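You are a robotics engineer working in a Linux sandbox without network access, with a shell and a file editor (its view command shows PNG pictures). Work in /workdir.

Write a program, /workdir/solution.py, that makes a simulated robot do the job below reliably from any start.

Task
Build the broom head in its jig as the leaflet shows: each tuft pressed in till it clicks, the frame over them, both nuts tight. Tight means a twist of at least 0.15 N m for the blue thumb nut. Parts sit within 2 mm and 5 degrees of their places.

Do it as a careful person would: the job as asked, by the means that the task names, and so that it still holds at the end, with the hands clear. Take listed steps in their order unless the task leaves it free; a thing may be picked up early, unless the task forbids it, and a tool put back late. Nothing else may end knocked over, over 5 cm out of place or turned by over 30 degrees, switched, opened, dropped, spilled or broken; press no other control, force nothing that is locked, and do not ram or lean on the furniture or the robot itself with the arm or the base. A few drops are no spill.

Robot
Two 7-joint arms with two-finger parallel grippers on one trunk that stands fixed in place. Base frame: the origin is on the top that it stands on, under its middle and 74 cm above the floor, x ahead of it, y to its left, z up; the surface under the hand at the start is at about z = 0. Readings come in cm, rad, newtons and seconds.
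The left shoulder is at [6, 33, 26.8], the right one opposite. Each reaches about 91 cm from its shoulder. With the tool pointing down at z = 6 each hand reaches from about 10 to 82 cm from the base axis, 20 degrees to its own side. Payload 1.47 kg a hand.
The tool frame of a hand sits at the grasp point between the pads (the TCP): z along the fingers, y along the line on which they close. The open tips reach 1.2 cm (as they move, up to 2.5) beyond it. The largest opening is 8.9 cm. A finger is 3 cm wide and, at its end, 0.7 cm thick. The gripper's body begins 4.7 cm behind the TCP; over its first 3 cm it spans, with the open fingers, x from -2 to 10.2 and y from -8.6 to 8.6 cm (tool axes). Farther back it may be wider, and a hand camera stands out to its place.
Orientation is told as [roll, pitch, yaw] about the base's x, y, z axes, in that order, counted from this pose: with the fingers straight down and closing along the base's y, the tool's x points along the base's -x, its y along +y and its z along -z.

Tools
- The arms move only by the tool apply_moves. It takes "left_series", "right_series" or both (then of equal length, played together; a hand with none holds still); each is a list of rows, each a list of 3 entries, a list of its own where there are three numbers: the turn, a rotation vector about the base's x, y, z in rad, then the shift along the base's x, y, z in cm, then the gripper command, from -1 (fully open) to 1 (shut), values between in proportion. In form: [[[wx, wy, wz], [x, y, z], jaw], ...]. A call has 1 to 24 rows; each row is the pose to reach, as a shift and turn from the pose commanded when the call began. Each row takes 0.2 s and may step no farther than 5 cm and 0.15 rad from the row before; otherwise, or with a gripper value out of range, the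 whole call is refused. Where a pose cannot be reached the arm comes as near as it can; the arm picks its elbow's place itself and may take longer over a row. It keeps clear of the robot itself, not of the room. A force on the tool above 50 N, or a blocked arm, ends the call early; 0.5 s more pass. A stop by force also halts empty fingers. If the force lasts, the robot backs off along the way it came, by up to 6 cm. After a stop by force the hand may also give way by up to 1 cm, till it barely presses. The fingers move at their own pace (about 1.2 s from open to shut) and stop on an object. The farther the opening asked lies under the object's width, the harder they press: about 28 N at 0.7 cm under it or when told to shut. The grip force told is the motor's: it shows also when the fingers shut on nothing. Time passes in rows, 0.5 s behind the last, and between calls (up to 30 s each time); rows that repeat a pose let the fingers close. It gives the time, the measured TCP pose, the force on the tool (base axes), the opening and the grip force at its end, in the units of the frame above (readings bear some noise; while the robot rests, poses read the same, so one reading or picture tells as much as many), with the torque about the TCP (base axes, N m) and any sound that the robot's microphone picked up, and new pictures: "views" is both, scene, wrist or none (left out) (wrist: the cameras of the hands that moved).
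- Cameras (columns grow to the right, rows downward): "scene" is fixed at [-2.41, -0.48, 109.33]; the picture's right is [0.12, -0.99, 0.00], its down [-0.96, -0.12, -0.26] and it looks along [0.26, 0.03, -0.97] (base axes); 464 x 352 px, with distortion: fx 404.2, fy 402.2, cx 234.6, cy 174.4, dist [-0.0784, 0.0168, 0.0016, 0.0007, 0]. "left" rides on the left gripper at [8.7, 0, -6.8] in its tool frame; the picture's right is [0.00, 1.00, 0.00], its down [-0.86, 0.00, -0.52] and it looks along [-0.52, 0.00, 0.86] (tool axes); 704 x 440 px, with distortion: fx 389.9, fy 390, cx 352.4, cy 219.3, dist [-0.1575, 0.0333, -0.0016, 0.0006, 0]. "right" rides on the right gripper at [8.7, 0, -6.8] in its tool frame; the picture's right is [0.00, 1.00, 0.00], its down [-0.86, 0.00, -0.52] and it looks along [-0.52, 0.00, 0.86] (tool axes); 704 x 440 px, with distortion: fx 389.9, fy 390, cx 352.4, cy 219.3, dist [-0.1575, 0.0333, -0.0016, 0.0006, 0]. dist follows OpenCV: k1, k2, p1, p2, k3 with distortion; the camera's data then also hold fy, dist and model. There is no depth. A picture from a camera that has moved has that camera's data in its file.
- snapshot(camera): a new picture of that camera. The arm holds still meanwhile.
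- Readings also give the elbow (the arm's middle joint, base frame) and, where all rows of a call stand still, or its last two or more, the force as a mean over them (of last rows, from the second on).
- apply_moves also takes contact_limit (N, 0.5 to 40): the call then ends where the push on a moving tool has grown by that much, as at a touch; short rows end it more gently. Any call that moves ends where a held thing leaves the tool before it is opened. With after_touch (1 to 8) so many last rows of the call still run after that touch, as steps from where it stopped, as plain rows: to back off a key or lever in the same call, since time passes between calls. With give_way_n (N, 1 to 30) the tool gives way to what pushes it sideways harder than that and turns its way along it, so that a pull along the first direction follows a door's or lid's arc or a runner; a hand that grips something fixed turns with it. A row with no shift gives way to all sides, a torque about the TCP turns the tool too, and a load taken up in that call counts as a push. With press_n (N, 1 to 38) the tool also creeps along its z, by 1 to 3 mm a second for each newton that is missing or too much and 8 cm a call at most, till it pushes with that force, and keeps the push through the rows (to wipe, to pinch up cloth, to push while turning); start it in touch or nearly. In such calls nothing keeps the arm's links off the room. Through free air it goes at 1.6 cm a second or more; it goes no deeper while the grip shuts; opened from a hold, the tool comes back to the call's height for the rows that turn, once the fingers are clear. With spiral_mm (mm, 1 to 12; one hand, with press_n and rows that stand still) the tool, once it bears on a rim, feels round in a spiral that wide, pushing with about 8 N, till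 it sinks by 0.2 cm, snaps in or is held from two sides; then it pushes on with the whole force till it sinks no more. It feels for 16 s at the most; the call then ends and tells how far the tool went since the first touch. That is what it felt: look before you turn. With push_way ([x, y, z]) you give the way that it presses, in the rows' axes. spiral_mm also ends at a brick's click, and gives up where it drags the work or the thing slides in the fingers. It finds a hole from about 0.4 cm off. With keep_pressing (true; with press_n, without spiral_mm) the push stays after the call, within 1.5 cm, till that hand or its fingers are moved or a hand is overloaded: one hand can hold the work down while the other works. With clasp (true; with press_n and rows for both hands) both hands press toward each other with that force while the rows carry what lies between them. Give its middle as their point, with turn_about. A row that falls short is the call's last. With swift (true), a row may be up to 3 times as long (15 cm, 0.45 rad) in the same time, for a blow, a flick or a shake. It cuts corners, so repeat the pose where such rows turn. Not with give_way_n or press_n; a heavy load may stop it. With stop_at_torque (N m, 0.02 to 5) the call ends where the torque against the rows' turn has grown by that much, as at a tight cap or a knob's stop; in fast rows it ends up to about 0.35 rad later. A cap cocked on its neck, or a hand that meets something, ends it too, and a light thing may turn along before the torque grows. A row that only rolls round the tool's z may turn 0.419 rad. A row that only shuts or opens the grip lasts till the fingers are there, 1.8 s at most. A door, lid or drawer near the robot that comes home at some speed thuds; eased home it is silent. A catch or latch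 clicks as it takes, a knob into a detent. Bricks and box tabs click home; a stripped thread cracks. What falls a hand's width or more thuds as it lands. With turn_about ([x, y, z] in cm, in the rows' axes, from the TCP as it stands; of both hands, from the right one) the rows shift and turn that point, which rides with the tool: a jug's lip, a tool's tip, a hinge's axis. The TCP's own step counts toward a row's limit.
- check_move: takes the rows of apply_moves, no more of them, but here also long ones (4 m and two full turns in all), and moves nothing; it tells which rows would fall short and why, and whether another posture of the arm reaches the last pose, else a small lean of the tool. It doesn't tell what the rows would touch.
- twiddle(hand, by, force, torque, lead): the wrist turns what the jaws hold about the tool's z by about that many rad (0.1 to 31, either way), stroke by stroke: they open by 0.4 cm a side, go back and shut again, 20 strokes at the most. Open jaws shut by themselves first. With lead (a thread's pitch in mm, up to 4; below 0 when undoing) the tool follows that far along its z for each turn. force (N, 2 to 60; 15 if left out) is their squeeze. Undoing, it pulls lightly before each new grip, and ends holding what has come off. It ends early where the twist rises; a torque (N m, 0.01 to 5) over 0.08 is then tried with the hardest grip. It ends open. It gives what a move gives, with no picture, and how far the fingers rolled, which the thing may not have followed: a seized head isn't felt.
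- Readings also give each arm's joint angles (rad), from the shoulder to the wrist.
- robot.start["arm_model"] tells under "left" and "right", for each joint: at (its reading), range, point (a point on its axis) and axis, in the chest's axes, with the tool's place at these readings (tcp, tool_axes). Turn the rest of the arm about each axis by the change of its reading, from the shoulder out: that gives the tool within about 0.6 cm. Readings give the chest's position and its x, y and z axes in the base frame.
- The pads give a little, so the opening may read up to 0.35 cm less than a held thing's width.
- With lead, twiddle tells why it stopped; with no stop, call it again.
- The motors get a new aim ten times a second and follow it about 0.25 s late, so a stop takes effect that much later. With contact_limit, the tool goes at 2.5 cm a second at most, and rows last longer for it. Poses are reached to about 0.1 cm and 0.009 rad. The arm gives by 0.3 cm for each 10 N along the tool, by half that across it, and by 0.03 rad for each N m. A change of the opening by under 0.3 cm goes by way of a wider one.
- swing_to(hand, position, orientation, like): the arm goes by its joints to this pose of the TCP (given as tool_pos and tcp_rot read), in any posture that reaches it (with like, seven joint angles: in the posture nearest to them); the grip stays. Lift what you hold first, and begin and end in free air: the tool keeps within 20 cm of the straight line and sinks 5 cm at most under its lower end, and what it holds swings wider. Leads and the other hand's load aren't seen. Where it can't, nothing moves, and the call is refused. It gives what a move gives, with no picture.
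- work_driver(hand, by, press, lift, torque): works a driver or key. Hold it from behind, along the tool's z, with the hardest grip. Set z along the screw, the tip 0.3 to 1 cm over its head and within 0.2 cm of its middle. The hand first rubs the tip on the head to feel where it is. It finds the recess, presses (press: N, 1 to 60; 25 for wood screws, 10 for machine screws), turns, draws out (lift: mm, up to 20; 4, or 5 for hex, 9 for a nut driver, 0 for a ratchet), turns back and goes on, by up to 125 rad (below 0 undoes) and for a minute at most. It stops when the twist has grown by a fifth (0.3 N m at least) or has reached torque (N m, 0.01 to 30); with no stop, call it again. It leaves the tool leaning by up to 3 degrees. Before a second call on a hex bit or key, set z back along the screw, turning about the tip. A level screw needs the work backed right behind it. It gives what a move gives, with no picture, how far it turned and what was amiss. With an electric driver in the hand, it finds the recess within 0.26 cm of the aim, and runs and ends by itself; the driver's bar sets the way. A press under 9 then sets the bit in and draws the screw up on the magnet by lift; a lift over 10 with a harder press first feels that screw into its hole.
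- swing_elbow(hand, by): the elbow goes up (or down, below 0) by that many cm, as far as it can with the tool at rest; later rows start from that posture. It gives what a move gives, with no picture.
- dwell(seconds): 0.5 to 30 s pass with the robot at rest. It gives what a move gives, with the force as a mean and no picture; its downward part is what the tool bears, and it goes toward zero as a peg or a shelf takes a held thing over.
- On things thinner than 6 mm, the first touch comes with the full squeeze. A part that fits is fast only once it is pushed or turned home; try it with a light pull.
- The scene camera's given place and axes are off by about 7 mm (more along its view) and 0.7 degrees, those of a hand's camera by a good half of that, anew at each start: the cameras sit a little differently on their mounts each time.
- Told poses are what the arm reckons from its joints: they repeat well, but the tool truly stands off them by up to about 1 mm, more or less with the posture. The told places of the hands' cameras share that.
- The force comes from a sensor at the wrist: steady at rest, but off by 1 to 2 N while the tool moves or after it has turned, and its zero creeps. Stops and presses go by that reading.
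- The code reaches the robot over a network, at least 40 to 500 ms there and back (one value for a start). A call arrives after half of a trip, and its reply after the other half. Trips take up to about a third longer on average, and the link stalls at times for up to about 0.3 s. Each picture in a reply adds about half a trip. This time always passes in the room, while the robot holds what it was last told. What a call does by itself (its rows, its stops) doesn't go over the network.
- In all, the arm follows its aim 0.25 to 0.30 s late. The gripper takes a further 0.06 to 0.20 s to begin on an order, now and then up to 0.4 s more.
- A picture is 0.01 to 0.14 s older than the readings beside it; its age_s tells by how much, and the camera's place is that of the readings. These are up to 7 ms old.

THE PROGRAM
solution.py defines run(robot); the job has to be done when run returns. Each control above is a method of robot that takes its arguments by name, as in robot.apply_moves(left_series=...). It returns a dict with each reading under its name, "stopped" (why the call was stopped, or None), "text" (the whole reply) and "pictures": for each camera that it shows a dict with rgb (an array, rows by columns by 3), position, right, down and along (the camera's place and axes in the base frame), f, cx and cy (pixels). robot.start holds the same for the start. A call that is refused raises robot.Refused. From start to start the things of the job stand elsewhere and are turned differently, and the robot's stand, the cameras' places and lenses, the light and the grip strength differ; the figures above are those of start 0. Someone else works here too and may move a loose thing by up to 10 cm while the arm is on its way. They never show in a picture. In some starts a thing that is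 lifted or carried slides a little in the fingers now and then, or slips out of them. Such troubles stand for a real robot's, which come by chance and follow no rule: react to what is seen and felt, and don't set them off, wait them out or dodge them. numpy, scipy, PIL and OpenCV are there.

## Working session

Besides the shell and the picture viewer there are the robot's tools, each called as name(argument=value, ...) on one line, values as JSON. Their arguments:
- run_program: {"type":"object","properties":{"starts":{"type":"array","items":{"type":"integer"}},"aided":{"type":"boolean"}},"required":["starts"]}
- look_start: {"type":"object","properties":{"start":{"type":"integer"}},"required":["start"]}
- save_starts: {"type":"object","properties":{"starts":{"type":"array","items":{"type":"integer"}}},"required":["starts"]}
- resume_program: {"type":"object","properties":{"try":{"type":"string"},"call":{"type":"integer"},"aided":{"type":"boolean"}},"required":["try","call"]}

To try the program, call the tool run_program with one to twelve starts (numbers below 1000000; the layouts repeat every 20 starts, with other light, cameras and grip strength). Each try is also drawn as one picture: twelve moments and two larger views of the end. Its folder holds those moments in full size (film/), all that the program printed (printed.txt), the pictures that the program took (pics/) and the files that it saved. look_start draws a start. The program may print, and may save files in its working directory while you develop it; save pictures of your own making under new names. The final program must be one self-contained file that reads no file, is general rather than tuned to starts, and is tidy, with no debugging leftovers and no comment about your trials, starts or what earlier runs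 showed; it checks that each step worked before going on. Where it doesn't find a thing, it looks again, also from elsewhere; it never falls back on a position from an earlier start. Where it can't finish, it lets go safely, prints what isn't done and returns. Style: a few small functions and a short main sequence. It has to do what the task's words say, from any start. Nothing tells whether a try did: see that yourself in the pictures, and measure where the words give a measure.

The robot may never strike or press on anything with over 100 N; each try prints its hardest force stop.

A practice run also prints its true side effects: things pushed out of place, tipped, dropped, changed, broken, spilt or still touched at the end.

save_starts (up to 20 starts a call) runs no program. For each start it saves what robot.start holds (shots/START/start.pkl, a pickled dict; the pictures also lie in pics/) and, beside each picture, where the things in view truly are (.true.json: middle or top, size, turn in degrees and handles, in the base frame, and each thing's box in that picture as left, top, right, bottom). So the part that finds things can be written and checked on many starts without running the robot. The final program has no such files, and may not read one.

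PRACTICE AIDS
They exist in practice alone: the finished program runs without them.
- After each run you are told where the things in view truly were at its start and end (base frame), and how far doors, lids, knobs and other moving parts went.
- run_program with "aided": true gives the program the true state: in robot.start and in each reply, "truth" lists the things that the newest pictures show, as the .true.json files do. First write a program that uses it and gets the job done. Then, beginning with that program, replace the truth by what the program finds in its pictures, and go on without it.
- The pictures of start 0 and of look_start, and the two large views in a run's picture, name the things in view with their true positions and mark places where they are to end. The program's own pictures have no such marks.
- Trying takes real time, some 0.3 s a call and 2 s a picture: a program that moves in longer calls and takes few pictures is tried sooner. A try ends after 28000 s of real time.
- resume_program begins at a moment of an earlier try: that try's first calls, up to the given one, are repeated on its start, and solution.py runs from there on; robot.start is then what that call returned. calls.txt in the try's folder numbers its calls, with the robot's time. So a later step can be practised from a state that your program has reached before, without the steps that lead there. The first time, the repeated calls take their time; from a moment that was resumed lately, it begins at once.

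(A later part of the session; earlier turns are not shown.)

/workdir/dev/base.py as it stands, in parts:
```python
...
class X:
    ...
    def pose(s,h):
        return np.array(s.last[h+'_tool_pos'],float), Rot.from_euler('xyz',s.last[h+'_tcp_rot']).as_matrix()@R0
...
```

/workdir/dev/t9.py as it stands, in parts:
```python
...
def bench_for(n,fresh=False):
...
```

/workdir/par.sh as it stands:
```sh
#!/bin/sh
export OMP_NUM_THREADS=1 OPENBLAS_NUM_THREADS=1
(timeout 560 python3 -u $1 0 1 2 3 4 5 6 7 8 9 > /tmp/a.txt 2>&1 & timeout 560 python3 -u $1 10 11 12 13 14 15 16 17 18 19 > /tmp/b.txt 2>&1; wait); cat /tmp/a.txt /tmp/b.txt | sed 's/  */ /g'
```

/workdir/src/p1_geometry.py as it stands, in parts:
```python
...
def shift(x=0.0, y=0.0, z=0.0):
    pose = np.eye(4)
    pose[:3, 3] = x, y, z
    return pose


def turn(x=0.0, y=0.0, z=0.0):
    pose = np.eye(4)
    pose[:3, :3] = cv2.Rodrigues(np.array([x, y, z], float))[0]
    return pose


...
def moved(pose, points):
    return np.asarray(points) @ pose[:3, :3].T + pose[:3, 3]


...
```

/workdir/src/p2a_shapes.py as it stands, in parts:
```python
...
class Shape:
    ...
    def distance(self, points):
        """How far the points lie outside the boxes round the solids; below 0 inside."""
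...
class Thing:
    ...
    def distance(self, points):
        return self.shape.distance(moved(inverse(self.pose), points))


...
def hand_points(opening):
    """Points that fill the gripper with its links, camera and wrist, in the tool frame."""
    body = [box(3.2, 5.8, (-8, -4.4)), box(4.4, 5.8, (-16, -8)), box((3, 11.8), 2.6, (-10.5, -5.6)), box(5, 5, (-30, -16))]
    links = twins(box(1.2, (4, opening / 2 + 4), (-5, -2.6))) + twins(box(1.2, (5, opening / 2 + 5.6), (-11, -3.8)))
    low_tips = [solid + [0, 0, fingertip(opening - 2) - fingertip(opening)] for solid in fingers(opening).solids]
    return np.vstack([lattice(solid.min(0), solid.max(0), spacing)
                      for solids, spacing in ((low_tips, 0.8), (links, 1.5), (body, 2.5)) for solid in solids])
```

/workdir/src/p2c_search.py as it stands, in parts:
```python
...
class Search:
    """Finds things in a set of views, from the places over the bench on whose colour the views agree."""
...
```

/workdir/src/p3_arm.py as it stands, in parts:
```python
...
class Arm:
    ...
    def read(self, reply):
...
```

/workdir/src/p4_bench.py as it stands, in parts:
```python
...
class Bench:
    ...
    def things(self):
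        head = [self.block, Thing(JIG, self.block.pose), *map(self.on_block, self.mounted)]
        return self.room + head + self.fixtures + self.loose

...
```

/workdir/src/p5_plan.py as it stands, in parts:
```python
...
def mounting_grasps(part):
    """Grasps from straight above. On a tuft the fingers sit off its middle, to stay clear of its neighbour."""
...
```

```bash
cd /workdir && ./par.sh dev/t9.py
```

```text
== 0 10 [ 0.06 -0.17] 31s r1.5 r1.6 l2.3 l2.6 l1.3 l1.4 l1.6 l1.4 r3.2 
 FAIL no clamp frame is in sight and in reach [(array([29.89, 4.96, 3.4 ]), array([-0., -0., 1.]))]
 FAIL no thumb nut is in sight and in reach []
== 1 10 [2.47 0.07] 24s r1.1 r1.6 r1.6 r1.7 l1.2 l1.5 r2.4 l1.6 l2.4 
 black l [22. 41. 4.] tilt 0 tool 30>30 cam -0.5 e 2.7 [53. 39. 4.] 2s
 FAIL no clamp frame is in sight and in reach [(array([29.99, 4.99, 3.4 ]), array([-0., 0., 1.]))]
 FAIL no thumb nut is in sight and in reach []
== 2 10 [ 0.52 -0.07] 25s r1.2 r1.6 r1.7 l1.2 l1.0 l1.5 l1.6 r2.0 r3.6 
 yellow r [ 23. -32. 4.] tilt 0 tool 15>15 cam 0.3 e 2.8 [16. -7. 4.] 2s
 FAIL no clamp frame is in sight and in reach [(array([29.93, -5.1 , 3.4 ]), array([-0., 0., 1.]))]
 FAIL no thumb nut is in sight and in reach []
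== 3 11 [-0.23 1.93] 25s r1.4 r1.2 r1.2 r1.1 l1.1 l1.5 l3.2 r1.0 l2.6 r4.3 
 yellow r [ 51. -27. 4.] tilt 0 tool 15>15 cam 0.3 e 2.1 [16. 7. 4.] 4s
 yellow r [51. -9. 4.] tilt 0 tool 15>15 cam 0.3 e 2.8 [16. 7. 4.] 3s
 yellow r [ 53. -33. 1.] tilt 92 tool 0>0 cam 0.0 e 4.7 [ 28. -49. 1.] 2s
 yellow r [ 28. -49. 1.] tilt 92 tool 30>62 cam -0.5 e 5.6 [ 32. -53. 4.] 1s
 black l [22. 31. 4.] tilt 0 tool 30>30 cam -0.5 e 2.7 [16. 3. 4.] 2s
 FAIL no clamp frame is in sight and in reach [(array([30.06, -5.07, 3.4 ]), array([0., 0., 1.]))]
== 4 11 [-0.48 -0.19] 22s r0.9 r1.4 l1.8 l1.8 l1.3 l1.4 l2.0 l1.3 r2.5 r2.7 
 yellow l [ 9. -19. 4.] tilt 0 tool 30>30 cam 0.5 e 3.3 [ 16. -18. 4.] 2s
 black l [23. 35. 5.] tilt 0 tool 30>30 cam -0.5 e 2.7 [49. 48. 4.] 1s
 FAIL no clamp frame is in sight and in reach [(array([24.99, 10.01, 3.4 ]), array([ 0., -0., 1.]))]
 blue r [15. 24. 1.] tilt 0 tool 15>15 cam -0.3 e 6.5 [ 33. -38. 1.] 7s
== 5 11 [-0.31 -0.1 ] 28s r1.4 l1.5 r1.7 r1.5 l1.4 l1.7 r2.1 r1.7 r4.4 l2.3 
 yellow r [ 22. -45. 1.] tilt 91 tool 45>46 cam 0.7 e 6.9 [ 28. -49. 4.] 1s
 black r [15. 17. 4.] tilt 0 tool 15>15 cam -0.3 e 2.6 [16. 17. 4.] 2s
 FAIL no clamp frame is in sight and in reach [(array([30.02, -4.99, 3.4 ]), array([ 0., -0., 1.]))]
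 blue l [28. 31. 2.] tilt 0 tool 15>15 cam 0.3 e 5.6 [16. -9. 1.] 9s
== 6 11 [3.95 0.09] 25s r1.1 r1.3 r1.7 l2.0 l1.0 l1.3 l1.5 l1.5 r3.1 l2.7 
 black l [24. 49. 5.] tilt 0 tool 15>15 cam -0.3 e 2.3 [20. 58. 4.] 2s
 black l [18. 34. 4.] tilt 0 tool 45>45 cam 0.7 e 3.6 [20. 58. 4.] 2s
 FAIL no clamp frame is in sight and in reach [(array([24.91, 10.04, 3.4 ]), array([ 0., -0., 1.]))]
 blue l [35. 31. 1.] tilt 27 tool 30>57 cam 0.5 e 5.8 [20. 58. 1.] 9s
== 7 10 [ 3.32 -0.12] 25s r1.2 l1.3 r1.3 r1.4 l1.4 l1.6 l1.7 r1.1 r5.6 
 black l [21. 34. 4.] tilt 0 tool 30>30 cam 0.5 e 2.8 [16. 7. 4.] 2s
 FAIL no clamp frame is in sight and in reach [(array([30.04, 14.99, 3.4 ]), array([0., 0., 1.]))]
 FAIL no thumb nut is in sight and in reach []
== 8 11 [-0.23 -0.06] 33s r1.3 r1.6 l2.6 l5.3 l1.5 l1.6 l2.1 r2.6 l3.0 l2.2 
 FAIL no clamp frame is in sight and in reach [(array([29.78, 5.06, 3.4 ]), array([-0., -0., 1.]))]
 blue r [49. -3. 1.] tilt 0 tool 0>0 cam 0.0 e 10.1 [16. -7. 1.] 12s
== 9 11 [ 3.08 -0.07] 26s r1.0 r0.9 r0.9 l1.6 l1.4 r2.4 l1.9 l2.8 r3.0 
 yellow r [ 22. -36. 5.] tilt 0 tool 15>15 cam -0.3 e 2.9 [ 39. -48. 4.] 4s
 yellow r [ 17. -30. 4.] tilt 0 tool 30>30 cam -0.5 e 3.0 [ 39. -48. 4.] 2s
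 yellow r [ 50. -27. 2.] tilt 96 tool 1>1 cam -0.0 e 4.2 [ 43. -48. 2.] 2s
 yellow r [ 43. -48. 2.] tilt 96 tool 1>1 cam 0.0 e 3.6 [ 43. -48. 2.] 2s
 yellow r [ 43. -48. 2.] tilt 96 tool 1>1 cam 0.0 e 3.6 [ 43. -48. 2.] 1s
 black l [17. 28. 4.] tilt 0 tool 30>30 cam -0.5 e 3.1 [47. 2. 4.] 2s
 FAIL no clamp frame is in sight and in reach [(array([24.98, -0.01, 3.4 ]), array([-0., 0., 1.]))]
== 10 11 [-0.23 0.25] 22s r1.4 r1.5 r1.5 r2.0 l1.5 l1.9 l3.3 r1.2 l4.4 l2.2 
 black l [24. 38. 4.] tilt 0 tool 15>15 cam -0.3 e 2.7 [16. 7. 4.] 2s
 FAIL no clamp frame is in sight and in reach [(array([30.06, -4.99, 3.4 ]), array([0., 0., 1.]))]
 blue r [ 25. -33. 1.] tilt 0 tool 15>15 cam -0.3 e 5.4 [16. -7. 1.] 5s
== 11 11 [1.78 2.05] 24s l1.2 r1.3 l1.7 l2.7 l1.1 l1.5 l1.3 l1.3 r3.4 r2.2 
 black l [22. 58. 1.] tilt 91 tool 30>61 cam -0.5 e 5.8 [20. 59. 4.] 1s
 FAIL no clamp frame is in sight and in reach [(array([30.04, 14.99, 3.4 ]), array([ 0., -0., 1.]))]
 blue l [22. 38. 1.] tilt 0 tool 30>30 cam 0.5 e 6.1 [16. 7. 1.] 6s
== 12 10 [-0.64 -0.1 ] 23s r1.3 r1.3 r1.7 l1.3 l1.0 l1.6 l2.0 r1.2 l3.4 
 yellow l [49. 6. 4.] tilt 0 tool 15>15 cam 0.3 e 3.1 [16. -9. 4.] 3s
 black l [27. 42. 5.] tilt 0 tool 15>15 cam -0.3 e 2.3 [16. 7. 4.] 2s
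 FAIL no clamp frame is in sight and in reach [(array([29.98, 4.99, 3.4 ]), array([ 0., -0., 1.]))]
 FAIL no thumb nut is in sight and in reach []
== 13 11 [ 0.27 -0.25] 30s r1.5 r2.6 r1.4 r1.4 l1.1 l1.5 r4.4 
 yellow r [ 25. -35. 5.] tilt 0 tool 15>15 cam -0.3 e 2.6 [ 20. -58. 4.] 3s
 yellow r [ 17. -43. 4.] tilt 0 tool 15>15 cam -0.3 e 2.7 [ 20. -58. 4.] 2s
 black r [47. 17. 1.] tilt 90 tool 15>15 cam -0.3 e 6.7 [16. 12. 1.] 2s
 black r [16. 12. 1.] tilt 90 tool 15>15 cam -0.3 e 4.8 [16. 12. 1.] 3s
 black r [16. 12. 1.] tilt 90 tool 15>15 cam -0.3 e 4.8 [16. 12. 1.] 3s
 black r [16. 12. 1.] tilt 90 tool 15>15 cam -0.3 e 4.8 [16. 12. 1.] 3s
 black r [16. 12. 1.] tilt 90 tool 15>15 cam -0.3 e 4.8 [16. 12. 1.] 4s
 black r [16. 12. 1.] tilt 90 tool 15>15 cam -0.3 e 4.8 [16. 12. 1.] 3s
 FAIL no clamp frame is in sight and in reach [(array([24.93, -9.95, 3.4 ]), array([-0., 0., 1.]))]
 blue l [41. 10. 1.] tilt 86 tool 30>30 cam 0.5 e 6.3 [48. 24. 1.] 10s
 blue l [48. 24. 1.] tilt 86 tool 0>0 cam 0.0 e 3.8 [50. 24. 1.] 9s
 blue l [50. 24. 1.] tilt 86 tool 0>0 cam 0.0 e 3.7 [50. 24. 1.] 9s
== 14 10 [ 0.05 -0.27] 26s l1.5 l1.3 l1.2 l1.2 l1.3 l1.4 l1.3 r2.1 l2.7 
 yellow l [11. -4. 4.] tilt 0 tool 15>15 cam -0.3 e 2.2 [18. -7. 4.] 4s
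 yellow r [ 12. -14. 4.] tilt 0 tool 30>30 cam -0.5 e 2.6 [16. -7. 4.] 4s
 yellow l [11. 15. 4.] tilt 0 tool 15>15 cam 0.3 e 2.7 [16. -9. 4.] 2s
 black l [17. 37. 4.] tilt 0 tool 45>45 cam -0.7 e 3.7 [16. 63. 4.] 2s
 FAIL no black tuft is in sight and in reach []
 FAIL no clamp frame is in sight and in reach [(array([24.91, 14.91, 3.4 ]), array([0., 0., 1.]))]
== 15 11 [0.34 2.08] 24s r1.2 r1.4 r1.7 r1.9 l1.2 r1.5 l1.5 l1.5 r3.7 l4.0 
 FAIL no clamp frame is in sight and in reach [(array([29.91, -4.92, 3.4 ]), array([-0., 0., 1.]))]
== 16 11 [-0.04 -0.14] 23s r1.4 r1.5 r1.7 l2.3 l1.0 l1.6 r2.4 r1.2 r2.4 r4.0 
 black l [22. 40. 4.] tilt 0 tool 30>30 cam -0.5 e 2.8 [16. 7. 4.] 2s
 FAIL no clamp frame is in sight and in reach [(array([29.98, 5.01, 3.4 ]), array([ 0., -0., 1.]))]
== 17 11 [-0.34 2.52] 27s r1.3 r1.5 l1.5 r2.1 l1.5 l1.8 l2.1 l1.1 r2.2 l2.3 
 black r [23. 34. 1.] tilt 94 tool 45>49 cam 0.7 e 8.2 [16. -7. 4.] 1s
 FAIL no clamp frame is in sight and in reach [(array([29.96, 15.02, 3.4 ]), array([0., 0., 1.]))]
== 18 11 [-0.67 0.03] 22s r1.0 r1.7 r2.0 l1.2 l1.5 l1.7 l1.6 r1.9 l3.7 l2.2 
 yellow r [ 15. -24. 4.] tilt 0 tool 30>30 cam -0.5 e 3.1 [16. -7. 4.] 2s
 FAIL no clamp frame is in sight and in reach [(array([29.94, -4.98, 3.4 ]), array([-0., 0., 1.]))]
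 blue r [ 22. -32. 1.] tilt 0 tool 30>30 cam 0.5 e 6.0 [16. -7. 1.] 6s
== 19 10 [-0.63 2.42] 24s r1.3 r1.4 r1.7 l2.5 l1.3 l1.2 r2.4 l2.7 l5.3 
 FAIL no clamp frame is in sight and in reach [(array([25.02, 0. , 3.4 ]), array([-0., -0., 1.]))]
 FAIL no thumb nut is in sight and in reach []
```

```bash
cd /workdir && cat > /tmp/q.py <<'E'
__name__='x'
exec(open('/workdir/dev/t9.py').read())
op=Search.parts
def p(self,shape,count):
    self.log=[]; r=op(self,shape,count)
    if len(r)<count:
        for part,fit,score,h in self.log: print(shape.name,part.place,'%.2f %.2f'%(fit,score),h)
    return r
Search.parts=p
for n in map(int,sys.argv[1:]):
    b,T=bench_for(n,True); print(n,[(t['name'],t['centre']) for t in T if 'nut' in t['name'] or n==14 and 'black br' in t['name']])
    f=[p for p in b.loose if p.shape is FRAME][0]
    b.mounted=[Thing(YELLOW_TUFT,shift(0,y,11.2)@turn(z=QUARTER)) for y in SOCKETS]
    for g in mounting_grasps(f):
        pts=moved(f.pose@g.hold,hand_points(5.5))
        print([(t.shape.name,round(t.distance(pts).min(),2),hand_points(5.5)[t.distance(pts).argmin()]) for t in b.things() if t.distance(pts).min()<.5 and t is not f][:3])
E
export OMP_NUM_THREADS=1 OPENBLAS_NUM_THREADS=1; (python3 /tmp/q.py 0 1 >/tmp/a.txt & python3 /tmp/q.py 14 19 >/tmp/b.txt; wait); cat /tmp/a.txt /tmp/b.txt; cat dev/e5.py dev/e6.py; ls runs/006* runs/010*
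```

```text
thumb nut [ 50.56 -17.72   1.  ] 0.68 0.79 None
thumb nut [30.51 64.1   8.78] 0.09 0.56 None
thumb nut [50.84 68.    8.27] 0.24 0.51 None
thumb nut [35.63 66.61 13.92] 0.00 0.50 None
thumb nut [47.63 65.64 12.87] 0.00 0.50 None
0 [('blue thumb nut', [50.7, -17.7, 1.0]), ('blue thumb nut', [43.6, 22.9, 1.2])]
[('broom block', np.float64(0.23), array([ 1.2 , -6.75, -2.6 ])), ('yellow tuft', np.float64(-0.12), array([ 1.2 , -8.35, -9.56])), ('yellow tuft', np.float64(-0.11), array([-1.2 , -8.35, -9.56]))]
[('broom block', np.float64(0.23), array([-1.2 ,  6.75, -2.6 ])), ('yellow tuft', np.float64(-0.12), array([-1.2 ,  8.35, -9.56])), ('yellow tuft', np.float64(-0.11), array([ 1.2 ,  8.35, -9.56]))]
thumb nut [27.94 62.57  5.83] 0.17 0.76 None
thumb nut [21.69 -1.45  1.  ] 0.77 0.76 None
thumb nut [27.87 62.13  5.86] 0.18 0.71 None
thumb nut [28.29 56.65  6.74] 0.18 0.79 None
thumb nut [28.11 55.98  5.76] 0.14 0.73 None
1 [('blue thumb nut', [43.3, 28.1, 1.9]), ('blue thumb nut', [21.7, -1.4, 1.0])]
[('broom block', np.float64(0.23), array([ 1.2 , -6.75, -2.6 ])), ('yellow tuft', np.float64(-0.12), array([ 1.2 , -8.35, -9.56])), ('yellow tuft', np.float64(-0.12), array([-1.2 , -8.35, -9.56]))]
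[('broom block', np.float64(0.23), array([-1.2 ,  6.75, -2.6 ])), ('yellow tuft', np.float64(-0.12), array([-1.2 ,  8.35, -9.56])), ('yellow tuft', np.float64(-0.12), array([ 1.2 ,  8.35, -9.56]))]
black tuft [17.09 36.53  4.3 ] 0.73 0.70 4.7
black tuft [26.97 53.54  5.2 ] 0.61 0.59 4.7
black tuft [29.82 58.06  4.3 ] 0.57 0.48 4.7
black tuft [ 5.4  -0.65  4.84] 0.11 0.36 4.7
black tuft [28.78 30.09  5.06] 0.14 0.33 4.7
black tuft [29.85 32.86  5.73] 0.16 0.34 4.7
black tuft [4.71 1.91 3.71] 0.00 0.32 4.7
black tuft [29.12 30.93  3.17] 0.23 0.60 None
black tuft [ 7.7  -2.15 10.44] 0.25 0.55 None
black tuft [5.98 1.22 9.54] 0.13 0.58 None
black tuft [6.17 3.48 7.99] 0.16 0.49 None
14 [('black bristle tuft', [29.8, 33.0, 2.5]), ('black bristle tuft', [29.8, 58.0, 4.3]), ('black bristle tuft', [17.1, 36.5, 4.3]), ('black bristle tuft', [27.0, 53.5, 5.2]), ('blue thumb nut', [42.8, 46.3, 1.9]), ('blue thumb nut', [41.5, -29.7, 1.0])]
[('broom block', np.float64(0.3), array([ 1.2 , -6.75, -2.6 ])), ('yellow tuft', np.float64(-0.05), array([ 1.2 , -8.35, -9.56])), ('yellow tuft', np.float64(-0.03), array([-1.2 , -8.35, -9.56]))]
[('broom block', np.float64(0.3), array([-1.2 ,  6.75, -2.6 ])), ('yellow tuft', np.float64(-0.05), array([-1.2 ,  8.35, -9.56])), ('yellow tuft', np.float64(-0.03), array([ 1.2 ,  8.35, -9.56]))]
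thumb nut [39.45 20.52  1.  ] 0.62 0.69 None
thumb nut [24.32 49.58  1.32] 0.16 0.64 None
thumb nut [29.11 49.43  1.49] 0.12 0.71 None
thumb nut [32.51 49.45  1.41] 0.13 0.71 None
thumb nut [36.74 49.43  1.53] 0.12 0.71 None
19 [('blue thumb nut', [39.5, 20.5, 1.0]), ('blue thumb nut', [39.0, -19.7, 1.0])]
[('broom block', np.float64(0.24), array([-1.2 , -6.75, -2.6 ])), ('yellow tuft', np.float64(-0.11), array([ 1.2 , -8.35, -9.56])), ('yellow tuft', np.float64(-0.11), array([-1.2 , -8.35, -9.56]))]
[('broom block', np.float64(0.24), array([ 1.2 ,  6.75, -2.6 ])), ('yellow tuft', np.float64(-0.11), array([-1.2 ,  8.35, -9.56])), ('yellow tuft', np.float64(-0.11), array([ 1.2 ,  8.35, -9.56]))]
def run(robot):
    x=Y(robot); h='right'
    x.path(h,[[35,-12,25,-90]])
    R=ori(-90,-58.76)
    c=np.array([35,-12+26,29.])-R@[8.7,0,-6.8]
    x.path('left',[[33,28,32,120],[33,28,32,270],[*c,270,-58.76]]); x.show('left')
    for w in(8.9,5,3.2,0):
        x.grip(h,J(w)); x.show(h); x.snap('left',f'g{w}'); x.snap(h,f'r{w}')
    x.path(h,[[35,-12,25,0]],jaw=J(3.2)); x.show(h); x.snap('left','gs')
    x.path('left',[[33,30,30,270],[33,45,28,90]]); r=x.snap('left','tub'); print([t for t in r['truth'] if 'tub' in t['name'] or 'green' in t['name']])
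    x.path(h,[[25,-12,30,0,-85]]); x.show(h); x.snap(h,'sh0')
    x.path(h,[[15,-8,45,0,-85]]); x.show(h); x.snap(h,'sh1')
import pickle,time
SURVEY=[(-14,0,28,0),(-4,-6,24,90),(5,0,28,180),(-4,10,28,270),(6,40,30,250),(8,30,30,180),(-4,26,30,90),(-14,30,30,60)]
def run(robot):
    T0=time.time()
    arms=[Arm(robot,n) for n in('left','right')]
    B=[t for t in robot.start['truth'] if 'block' in t['name']][0]['centre']
    out=[]
    def park(a): a.travel(tool_at(24,55 if a.side>0 else max(-52,B[1]-56),30,a.side*2.2))
    for a in arms:
        print(a.joints, np.round(a.coordinates(a.pose),2))
        a.slide(shift(z=30-a.pose[2,3])@a.pose)
    park(arms[1])
    for a in arms:
        for x,y,z,yaw in SURVEY:
            g=tool_at(B[0]+x,B[1]+a.side*y,z,np.radians(yaw)*a.side)
            try: a.travel(g)
            except Trouble as e: print(e,offset(a.pose,g))
            r=robot.snapshot(camera=a.name)
            out.append(dict(arm=a.name,pose=a.pose,width=a.width,pic=r['pictures'][a.name],truth=r['truth'],joints=a.joints))
        park(a)
    pickle.dump(out,open('views.pkl','wb'))
    with open('reach.txt','w') as f:
      for g in (tool_at(17.5,-30.3,8,-1.5),tool_at(20,-33,8,-1.5),tool_at(23,-33,3,-3),tool_at(10,0,8,-1.5),tool_at(8.6,-18.6,8,-1.5),tool_at(17,36,8,-1.5),tool_at(50,40,8,-1.5)):
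        t=time.time(); print(g[:3,3],arms[1].reaches(g),time.time()-t,file=f)
    print(time.time()-T0)
runs/006_start16:
calls.txt
f0.pkl
f0.png
f1.pkl
f1.png
f2.pkl
f2.png
f3.pkl
f3.png
f4.pkl
f4.png
f5.pkl
f5.png
film
film.png
n0.pkl
n0.png
n1.pkl
n1.png
n2.pkl
n2.png
pics
printed.txt
solution.py

runs/010_start16:
calls.txt
film
film.png
n0.pkl
n0.png
n1.pkl
n1.png
n2.pkl
n2.png
pics
printed.txt
solution.py
```

```bash
cd /workdir && ls runs/ | head -40; ls runs/008* runs/009*; cat m.py; tail -25 runs/006_start16/solution.py; cat runs/006_start16/printed.txt | cut -c1-250 | head -40
```

```text
002_start1
003_start0
004_start0
005_start1
005_start16
006_start16
007_start16
008_start1
009_start1
010_start16
011_start20
011_start23
011_start24
011_start25
011_start26
011_start29
011_start30
011_start31
011_start32
011_start33
011_start34
011_start37
012_start21
012_start22
012_start24
012_start27
012_start28
012_start31
012_start34
012_start35
012_start36
012_start37
012_start38
012_start39
runs/008_start1:
calls.txt
film
film.png
g0.pkl
g0.png
g3.2.pkl
g3.2.png
g5.pkl
g5.png
g8.9.pkl
g8.9.png
gs.pkl
gs.png
pics
printed.txt
r0.pkl
r0.png
r3.2.pkl
r3.2.png
r5.pkl
r5.png
r8.9.pkl
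r8.9.png
solution.py

runs/009_start1:
calls.txt
film
film.png
g0.pkl
g0.png
g3.2.pkl
g3.2.png
g5.pkl
g5.png
g8.9.pkl
g8.9.png
gs.pkl
gs.png
pics
printed.txt
r0.pkl
r0.png
r3.2.pkl
r3.2.png
r5.pkl
r5.png
r8.9.pkl
r8.9.png
sh0.pkl
sh0.png
sh1.pkl
sh1.png
solution.py
tub.pkl
tub.png
import sys,cv2,numpy as np
# usage: m.py out cols scale files...
out,cols,sc=sys.argv[1],int(sys.argv[2]),float(sys.argv[3])
ims=[cv2.imread(f) for f in sys.argv[4:]]
h,w=ims[0].shape[:2]
ims=[cv2.resize(i,(int(w*sc),int(h*sc)),interpolation=cv2.INTER_AREA if sc<1 else cv2.INTER_CUBIC) for i in ims]
for i,f in zip(ims,sys.argv[4:]): cv2.putText(i,f.split('/')[-1][:-4],(4,16),0,.5,(0,255,0),1)
while len(ims)%cols: ims.append(ims[0]*0)
cv2.imwrite(out,np.vstack([np.hstack(ims[i:i+cols]) for i in range(0,len(ims),cols)]))
    x=Y(robot); B=[39.5,5]; h='right'
    x.path(h,[[39.5,5,24,-90]],jaw=1)
    for o in(-9.1,-6.5,-1.3,1.3,6.5,9.1):
        x.path(h,[[39.5,5+o,18.6,-90]])
        x.path(h,[[39.5,5+o,17.2,-90]],contact_limit=18); x.show(h,'press')
        x.path(h,[[39.5,5+o,18.8,-90]])
    x.path(h,[[30,5,19,-90]],jaw=J(6.2))
    x.path(h,[[30,5,12,-90]]); x.show(h,'a')
    x.path('left',[[22,32,25,-35,-50]]); x.snap('left','f0')
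    x.path(h,[[30,5,5.3,-90]],contact_limit=6); x.show(h,'at')
    x.snap('left','f1')
    x.grip(h,1); x.show(h,'grip'); x.snap(h,'f2')
    x.path(h,[[30,5,20,-90]],contact_limit=8); x.show(h,'up')
    x.path(h,[[39.5,5,20,-90]]); x.path(h,[[39.5,5,18.8,-90]]); x.show(h,'over')
    x.snap('left','f3'); x.snap(h,'f4')
    x.path(h,[[39.5,5,10.3,-90]],contact_limit=12); x.show(h,'down')
    x.snap('left','f5'); print([t for t in x.last['truth'] if 'frame' in t['name']])
    x.grip(h,J(6)); x.show(h,'open')
    x.path(h,[[39.5,5,22,-90],[42.5,-37.7,22,-100],[42.5,-37.7,8,-100]],jaw=J(4.5))
    x.path(h,[[42.5,-37.7,2.9,-100]]); x.show(h,'nut')
    x.grip(h,1); x.show(h,'grip'); x.snap(h,'n0')
    x.path(h,[[42.5,-37.7,20,-100],[39.5,-9.2,20,-90]])
    x.path(h,[[39.5,-9.2,15,-90]]); x.show(h,'over'); x.snap(h,'n1')
    x.path(h,[[39.5,-9.2,12,-90]],contact_limit=5); x.show(h,'on')
    x.path('left',[[22,12,20,-30,-55]]); x.snap('left','n2')
press w300 t 166.2 [39.66, -4.09, 17.94] [0.0, 0.006, -1.576] [-3.2, -4.1, 15.4] [-0.24, 0.09, -0.02] 0.0 15.6  {'heard': 'snap'}
press w307 t 170.1 [39.62, -1.45, 17.95] [-0.002, -0.003, -1.574] [-4.1, -4.4, 14.7] [-0.09, 0.12, 0.03] 0.0 15.2  
press w312 t 173.4 [39.59, 3.77, 17.95] [0.01, 0.0, -1.574] [-2.7, -3.7, 11.9] [-0.12, 0.07, 0.01] 0.0 14.6  {'heard': 'snap'}
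press w318 t 176.5 [39.59, 6.39, 17.93] [0.004, 0.001, -1.571] [-2.5, -2.4, 11.2] [-0.14, 0.06, -0.01] 0.0 15.1  
press w323 t 179.8 [39.54, 11.6, 17.97] [0.004, 0.002, -1.569] [-1.3, -1.8, 10.5] [-0.13, 0.06, -0.01] 0.0 15.3  {'heard': 'snap'}
press w327 t 182.8 [39.55, 14.2, 17.94] [0.002, 0.002, -1.571] [-2.2, -3.8, 11.0] [-0.15, 0.09, -0.01] 0.0 15.4  
a w332 t 186.4 [30.07, 5.14, 12.01] [-0.002, -0.007, -1.569] [-0.4, 0.2, 0.5] [-0.02, -0.07, 0.01] 6.22 0.2  
at w348 t 199.3 [29.99, 5.01, 5.33] [-0.005, 0.002, -1.571] [-0.2, 0.2, 0.0] [-0.02, -0.05, 0.01] 6.22 0.1  
grip w352 t 201.3 [29.98, 5.0, 5.31] [-0.005, 0.002, -1.573] [-0.5, -0.1, 0.9] [-0.18, -0.02, -0.03] 4.59 20.1  
up w371 t 208.2 [29.96, 5.01, 19.99] [-0.002, -0.005, -1.573] [0.0, -0.1, -0.6] [0.02, 0.0, -0.01] 4.59 20.6  
over w378 t 210.5 [39.44, 5.11, 18.86] [0.0, -0.005, -1.571] [0.1, -0.2, -0.3] [0.03, 0.02, -0.01] 4.59 19.8  
down w393 t 215.6 [39.6, 4.96, 10.86] [-0.002, 0.003, -1.571] [-0.2, -0.3, 0.8] [-0.01, 0.0, 0.0] 4.59 20.2 stopped in row 2 (right hand): the force on the tool changed 
[{'name': 'white clamp frame', 'centre': [39.6, 5.0, 8.9], 'size': [31.2, 4.6, 1.2], 'yaw': -90.0, 'tilt': 0, 'foot_top_z': [8.3, 9.5]}]
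open w399 t 217.5 [39.6, 4.96, 10.86] [-0.002, 0.003, -1.571] [-0.1, 0.1, 0.4] [-0.03, -0.01, -0.01] 5.99 0.1  
nut w407 t 222.9 [42.5, -37.64, 2.88] [0.0, -0.002, -1.744] [0.0, 0.0, 0.1] [0.0, 0.0, -0.01] 4.51 0.0  
grip w410 t 224.6 [42.43, -37.63, 2.84] [0.0, -0.002, -1.744] [-0.1, 0.0, 0.2] [0.0, -0.02, -0.01] 2.59 21.0  
over w420 t 229.1 [39.55, -9.24, 14.93] [0.004, -0.001, -1.572] [-0.1, -0.2, -0.3] [0.04, 0.0, -0.01] 2.59 21.1  
on w428 t 231.0 [39.5, -9.18, 13.56] [0.002, -0.003, -1.572] [-1.1, 0.6, -2.6] [0.0, 0.06, 0.01] 2.59 20.7 stopped in row 1 (right hand): the force on the tool changed 
```

```bash
cd /workdir && python3 m.py v/a.png 2 1 runs/006_start16/f1.png runs/006_start16/f5.png runs/009_start1/g5.png runs/009_start1/g8.9.png runs/009_start1/g3.2.png runs/009_start1/gs.png
```

```text
(no output)
```

View /workdir/v/a.png

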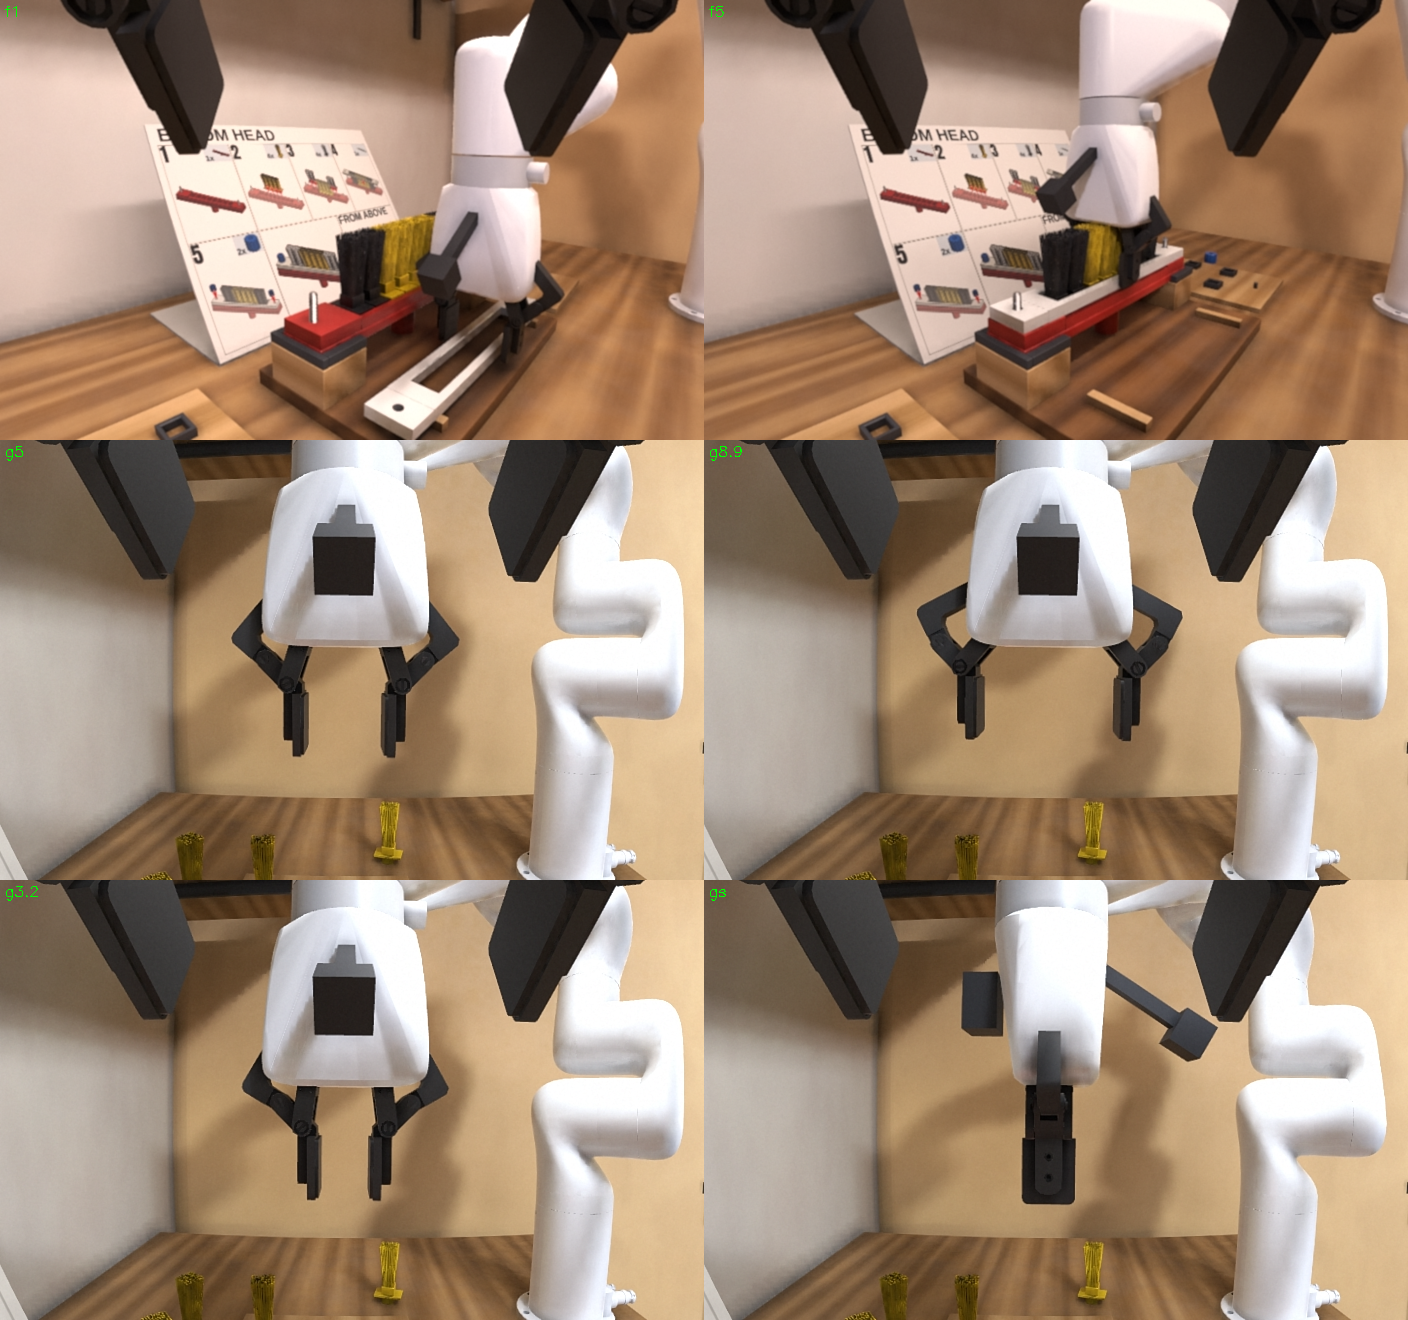

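```bash
cd /workdir && sed -n '/^def run/,$p' runs/010_start16/solution.py; cut -c1-220 runs/010_start16/printed.txt | (head -14; echo ...; tail -22)
```

```text
def run(robot):
    x=Y(robot); B=[39.5,5]; h='right'
    def tr(): print('    ',[(t['name'][:5],t['centre'],t['yaw'],t['tilt']) for t in x.last.get('truth',[]) if 'frame' in t['name'] or ('nut' in t['name'] and t['centre'][2]>3)])
    x.path(h,[[30,5,22,-90],[30,5,10,-90]],jaw=J(6.2))
    x.path('left',[[22,22,22,0,-50]])
    x.path(h,[[30,5,5.4,-90]])
    x.grip(h,1)
    x.path(h,[[30,5,20,-90],[39.5,5,20,-90]]); x.path(h,[[39.5,5,18.8,-90]])
    x.path(h,[[39.5,5,11.3,-90]],contact_limit=12)
    x.call(h,[[[0,0,0],[0,0,0],1]]*8,press_n=10); x.show(h,'press')
    x.grip(h,J(6)); x.show(h,'open')
    x.path(h,[[39.5,5,22,-90],[42.5,-37.7,22,-81],[42.5,-37.7,8,-81]],jaw=J(4.5))
    x.path(h,[[42.5,-37.7,3.5,-81]])
    x.grip(h,1); x.show(h,'grip')
    x.path(h,[[42.5,-37.7,20,-81],[39.5,-9.2,20,-45]])
    x.path(h,[[39.5,-9.2,15.1,-45]]); x.show(h,'over'); x.snap('left','n1'); x.snap(h,'n0')
    x.call(h,[[[0,0,0],[0,0,0],1]]*10,press_n=4); x.show(h,'press'); tr()
    for i in range(2):
        x.last=robot.twiddle(hand=h,by=1.57,force=15,torque=.25,lead=1.25); x.show(h,'tw'); tr()
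        x.jaw[h]=J(3.3)
        x.path(h,[[39.5,-9.2,13.3,-45]]); x.show(h,'back')
    for i in range(32):
        x.call(h,[[[0,0,0],[0,0,0],1]]+[[[0,0,-k*np.pi/8],[0,0,-.008*k],1] for k in range(1,5)],stop_at_torque=.12); x.show(h,'turn%d'%i); tr()
        if x.last['stopped']: break
        d=np.array([39.5,-9.2,13.3-i*.03])-x.pose(h)[0]; a=-np.pi/4-x.last[h+'_tcp_rot'][2]
        x.call(h,[[[0,0,0],[0,0,0],J(3.3)]]+[[[0,0,a*k/4],list(d*k/4),J(3.3)] for k in range(1,5)],swift=True)
    for i in range(25):
        x.call(h,[[[0,0,-.03],[0,0,0],1]]); x.show(h,'more'); tr()
        if x.last[h+'_tcp_rot'][2]<-2.5 or 'heard' in x.last: break
    x.snap('left','n2')
press w33 t 180.8 [39.6, 5.16, 10.86] [0.003, 0.0, -1.572] [-2.6, -2.3, 10.3] [-0.01, 0.03, -0.02] 4.59 20.6  {'heard': 'snap, snap, snap'}
open w39 t 182.7 [39.6, 5.16, 10.86] [0.003, 0.002, -1.572] [0.3, -0.2, 0.0] [0.03, 0.04, 0.0] 5.99 0.0  
grip w47 t 189.6 [42.48, -37.72, 3.47] [-0.002, 0.002, -1.41] [0.2, -0.2, 0.2] [0.04, 0.04, 0.0] 2.41 21.1  
over w58 t 195.2 [39.6, -9.04, 15.27] [0.0, -0.004, -0.785] [0.4, 0.4, 0.7] [-0.06, 0.05, -0.01] 2.41 20.8  
press w67 t 198.5 [39.52, -9.06, 14.34] [-0.002, -0.004, -0.787] [-1.3, -1.1, 5.0] [-0.09, 0.1, 0.0] 2.41 21.1  
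     [('white', [39.6, 5.1, 8.9], -90.0, 0), ('blue ', [39.6, -9.1, 11.9], 45.0, 0)]
tw w96 t 206.6 [39.59, -9.1, 13.6] [0.002, 0.002, -2.356] [-0.3, -0.2, -0.9] [0.03, -0.04, -0.01] 3.77 0.0  {'fingers rolled': 1.571, 'strokes': 2}
     [('white', [39.7, 5.2, 8.9], -90.0, 0), ('blue ', [39.6, -9.1, 11.3], -45.0, 0)]
back w100 t 209.6 [39.57, -9.23, 13.35] [0.003, -0.005, -0.784] [0.1, 0.3, 1.0] [-0.04, 0.02, -0.01] 3.37 0.0  
tw w122 t 217.3 [39.52, -9.23, 13.31] [0.001, -0.002, -2.358] [-0.3, -0.4, -0.6] [0.05, -0.04, -0.01] 3.77 0.1  {'fingers rolled': 1.571, 'strokes': 2}
     [('white', [39.6, 5.1, 8.9], -90.0, 0), ('blue ', [39.5, -9.2, 11.2], -136.0, 0)]
back w126 t 220.2 [39.47, -9.19, 13.27] [0.0, 0.005, -0.778] [0.3, 0.2, 0.7] [-0.04, 0.02, -0.01] 3.37 0.0  
turn0 w134 t 222.3 [39.54, -9.22, 13.23] [0.002, 0.005, -2.351] [0.2, -0.6, -1.4] [0.07, -0.03, -0.03] 2.41 20.8  
     [('white', [39.6, 5.1, 8.9], -90.0, 0), ('blue ', [39.5, -9.2, 11.2], 134.0, 0)]
...
more w403 t 333.8 [39.44, -9.23, 12.57] [0.003, 0.004, -1.529] [-1.3, -1.1, -0.4] [0.04, 0.05, 0.39] 2.44 21.1  
     [('white', [39.6, 5.1, 8.9], -90.0, 0), ('blue ', [39.4, -9.2, 10.5], -84.0, 0)]
more w405 t 334.7 [39.46, -9.22, 12.57] [0.002, 0.002, -1.559] [-1.0, -0.9, -0.7] [0.01, -0.01, 0.42] 2.48 20.7  
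     [('white', [39.6, 5.1, 8.9], -90.0, 0), ('blue ', [39.5, -9.2, 10.5], -85.0, 0)]
more w407 t 335.6 [39.49, -9.2, 12.57] [0.002, 0.0, -1.587] [-2.4, -1.0, -0.3] [0.03, -0.03, 0.37] 2.48 20.7  
     [('white', [39.6, 5.1, 8.9], -90.0, 0), ('blue ', [39.5, -9.2, 10.5], -85.0, 0)]
more w409 t 336.5 [39.5, -9.19, 12.57] [0.0, 0.0, -1.623] [-1.2, -0.5, -0.9] [0.03, -0.03, 0.32] 2.52 20.8  
     [('white', [39.6, 5.1, 8.9], -90.0, 0), ('blue ', [39.5, -9.2, 10.5], -85.0, 0)]
more w411 t 337.4 [39.44, -9.16, 12.59] [0.003, 0.002, -1.655] [-1.7, -0.3, -0.6] [0.05, -0.06, 0.31] 2.52 20.9  
     [('white', [39.6, 5.1, 8.9], -90.0, 0), ('blue ', [39.5, -9.2, 10.5], -85.0, 0)]
more w414 t 338.3 [39.48, -9.22, 12.58] [0.002, 0.002, -1.681] [-1.5, 0.8, -1.0] [0.08, 0.01, 0.33] 2.55 21.3  
     [('white', [39.6, 5.1, 8.9], -90.0, 0), ('blue ', [39.5, -9.2, 10.5], -85.0, 0)]
more w417 t 339.2 [39.48, -9.25, 12.58] [0.002, 0.002, -1.707] [-1.0, -0.9, -1.0] [0.08, -0.04, 0.28] 2.55 20.7  
     [('white', [39.6, 5.1, 8.9], -90.0, 0), ('blue ', [39.5, -9.2, 10.5], -85.0, 0)]
more w421 t 340.2 [39.49, -9.22, 12.58] [0.0, 0.0, -1.738] [-1.3, -0.5, -0.9] [0.05, -0.05, 0.31] 2.55 21.1  
     [('white', [39.6, 5.1, 8.9], -90.0, 0), ('blue ', [39.5, -9.2, 10.5], -85.0, 0)]
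more w424 t 341.0 [39.46, -9.2, 12.58] [0.004, 0.003, -1.771] [-1.4, -0.1, -0.9] [0.05, -0.08, 0.27] 2.55 21.2  
     [('white', [39.6, 5.1, 8.9], -90.0, 0), ('blue ', [39.5, -9.2, 10.5], -86.0, 0)]
more w426 t 341.9 [39.46, -9.19, 12.58] [0.003, 0.002, -1.803] [-0.9, -0.2, -0.7] [0.07, -0.06, 0.27] 2.59 20.8  
     [('white', [39.6, 5.1, 8.9], -90.0, 0), ('blue ', [39.4, -9.2, 10.5], -86.0, 0)]
more w429 t 342.9 [39.46, -9.18, 12.58] [0.002, 0.002, -1.832] [-0.7, -0.3, -1.1] [0.08, -0.05, 0.23] 2.59 21.0  
     [('white', [39.6, 5.1, 8.9], -90.0, 0), ('blue ', [39.4, -9.2, 10.5], -86.0, 0)]
```

```bash
cd /workdir && sed -n '/^def run/,$p' runs/007_start16/solution.py; cut -c1-330 runs/007_start16/printed.txt | head -12; echo; cut -c1-200 runs/010_start16/printed.txt | tail -16
```

```text
def run(robot):
    x=Y(robot); B=[39.5,5]; h='right'
    def tr(): print('    ',[(t['name'][:5],t['centre'],t['yaw'],t['tilt']) for t in x.last.get('truth',[]) if 'frame' in t['name'] or 'block' in t['name'] or ('nut' in t['name'] and t['centre'][2]>3)])
    x.path(h,[[30,5,22,-90],[30,5,10,-90]],jaw=J(6.2))
    x.path('left',[[22,22,22,0,-50]])
    x.path(h,[[30,5,5.4,-90]])
    x.grip(h,1)
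    x.path(h,[[30,5,20,-90],[39.5,5,20,-90]]); x.path(h,[[39.5,5,18.8,-90]]); x.show(h,'over')
    x.path(h,[[39.5,5,11.3,-90]],contact_limit=12); x.show(h,'down')
    x.snap('left','f5')
    for i in range(4):
        x.call(h,[[[0,0,0],[0,0,-.2],1]]); x.show(h); tr()
    x.grip(h,J(6)); x.show(h,'open'); tr()
    x.path(h,[[39.5,5,22,-90],[42.5,-37.7,22,-100],[42.5,-37.7,8,-100]],jaw=J(4.5)); tr()
    x.path(h,[[42.5,-37.7,2.9,-100]]); x.show(h,'nut')
    x.grip(h,1); x.show(h,'grip')
    x.path(h,[[42.5,-37.7,20,-100],[39.5,-9.2,20,-90]])
    x.path(h,[[39.5,-9.2,14.3,-90]]); x.show(h,'over'); x.snap('left','n1')
    for i in range(16):
        r=x.call(h,[[[0,0,0],[0,0,-.12],1]]); x.show(h); tr()
        if r[h+'_force'][2]>3: break
    for i in range(5):
        x.last=robot.twiddle(hand=h,by=6.28 if i<2 else 31,force=15,torque=.25,lead=1.25); x.show(h,'tw'); tr()
        x.snap('left',f'n{i+2}')
        if i==0: print(x.last['text'][-500:])
over w27 t 173.9 [39.48, 4.99, 18.8] [0.003, 0.0, -1.573] [-0.1, -0.3, -0.4] [0.04, -0.01, 0.0] 4.59 20.9  
down w34 t 177.6 [39.52, 5.04, 11.25] [0.003, 0.002, -1.573] [0.0, 0.1, -0.6] [-0.01, 0.01, 0.01] 4.59 20.3  
 w37 t 178.8 [39.52, 5.08, 11.04] [0.003, 0.002, -1.573] [0.0, 0.3, -0.7] [-0.03, 0.01, 0.01] 4.59 20.6  
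     [('white', [39.5, 5.1, 9.1], -90.0, 0), ('red b', [39.5, 5.0, 6.7], -90.0, 0)]
 w42 t 180.4 [39.54, 5.11, 11.0] [0.003, 0.0, -1.573] [-0.2, -0.2, 2.3] [-0.06, 0.02, 0.0] 4.59 20.3  
     [('white', [39.5, 5.1, 9.0], -90.0, 0), ('red b', [39.5, 5.0, 6.7], -90.0, 0)]
 w44 t 181.3 [39.53, 5.12, 10.99] [0.005, 0.0, -1.573] [0.2, -0.5, 5.5] [-0.11, 0.02, 0.0] 4.59 20.9  
     [('white', [39.5, 5.1, 9.0], -90.0, 0), ('red b', [39.5, 5.0, 6.7], -90.0, 0)]
 w46 t 182.2 [39.55, 5.1, 10.87] [0.005, 0.0, -1.573] [-0.8, -1.6, 8.4] [-0.27, 0.09, -0.09] 4.59 21.0  {'heard': 'snap, snap, snap'}
     [('white', [39.5, 5.1, 8.9], -90.0, 0), ('red b', [39.5, 5.0, 6.7], -90.0, 0)]
open w50 t 184.2 [39.53, 5.07, 10.86] [0.003, 0.0, -1.573] [0.2, 0.2, -0.4] [-0.02, 0.03, 0.0] 5.99 0.0  
     [('white', [39.5, 5.1, 8.9], -90.0, 0), ('red b', [39.5, 5.0, 6.7], -90.0, 0)]

more w409 t 336.5 [39.5, -9.19, 12.57] [0.0, 0.0, -1.623] [-1.2, -0.5, -0.9] [0.03, -0.03, 0.32] 2.52 20.8  
     [('white', [39.6, 5.1, 8.9], -90.0, 0), ('blue ', [39.5, -9.2, 10.5], -85.0, 0)]
more w411 t 337.4 [39.44, -9.16, 12.59] [0.003, 0.002, -1.655] [-1.7, -0.3, -0.6] [0.05, -0.06, 0.31] 2.52 20.9  
     [('white', [39.6, 5.1, 8.9], -90.0, 0), ('blue ', [39.5, -9.2, 10.5], -85.0, 0)]
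more w414 t 338.3 [39.48, -9.22, 12.58] [0.002, 0.002, -1.681] [-1.5, 0.8, -1.0] [0.08, 0.01, 0.33] 2.55 21.3  
     [('white', [39.6, 5.1, 8.9], -90.0, 0), ('blue ', [39.5, -9.2, 10.5], -85.0, 0)]
more w417 t 339.2 [39.48, -9.25, 12.58] [0.002, 0.002, -1.707] [-1.0, -0.9, -1.0] [0.08, -0.04, 0.28] 2.55 20.7  
     [('white', [39.6, 5.1, 8.9], -90.0, 0), ('blue ', [39.5, -9.2, 10.5], -85.0, 0)]
more w421 t 340.2 [39.49, -9.22, 12.58] [0.0, 0.0, -1.738] [-1.3, -0.5, -0.9] [0.05, -0.05, 0.31] 2.55 21.1  
     [('white', [39.6, 5.1, 8.9], -90.0, 0), ('blue ', [39.5, -9.2, 10.5], -85.0, 0)]
more w424 t 341.0 [39.46, -9.2, 12.58] [0.004, 0.003, -1.771] [-1.4, -0.1, -0.9] [0.05, -0.08, 0.27] 2.55 21.2  
     [('white', [39.6, 5.1, 8.9], -90.0, 0), ('blue ', [39.5, -9.2, 10.5], -86.0, 0)]
more w426 t 341.9 [39.46, -9.19, 12.58] [0.003, 0.002, -1.803] [-0.9, -0.2, -0.7] [0.07, -0.06, 0.27] 2.59 20.8  
     [('white', [39.6, 5.1, 8.9], -90.0, 0), ('blue ', [39.4, -9.2, 10.5], -86.0, 0)]
more w429 t 342.9 [39.46, -9.18, 12.58] [0.002, 0.002, -1.832] [-0.7, -0.3, -1.1] [0.08, -0.05, 0.23] 2.59 21.0  
     [('white', [39.6, 5.1, 8.9], -90.0, 0), ('blue ', [39.4, -9.2, 10.5], -86.0, 0)]
```

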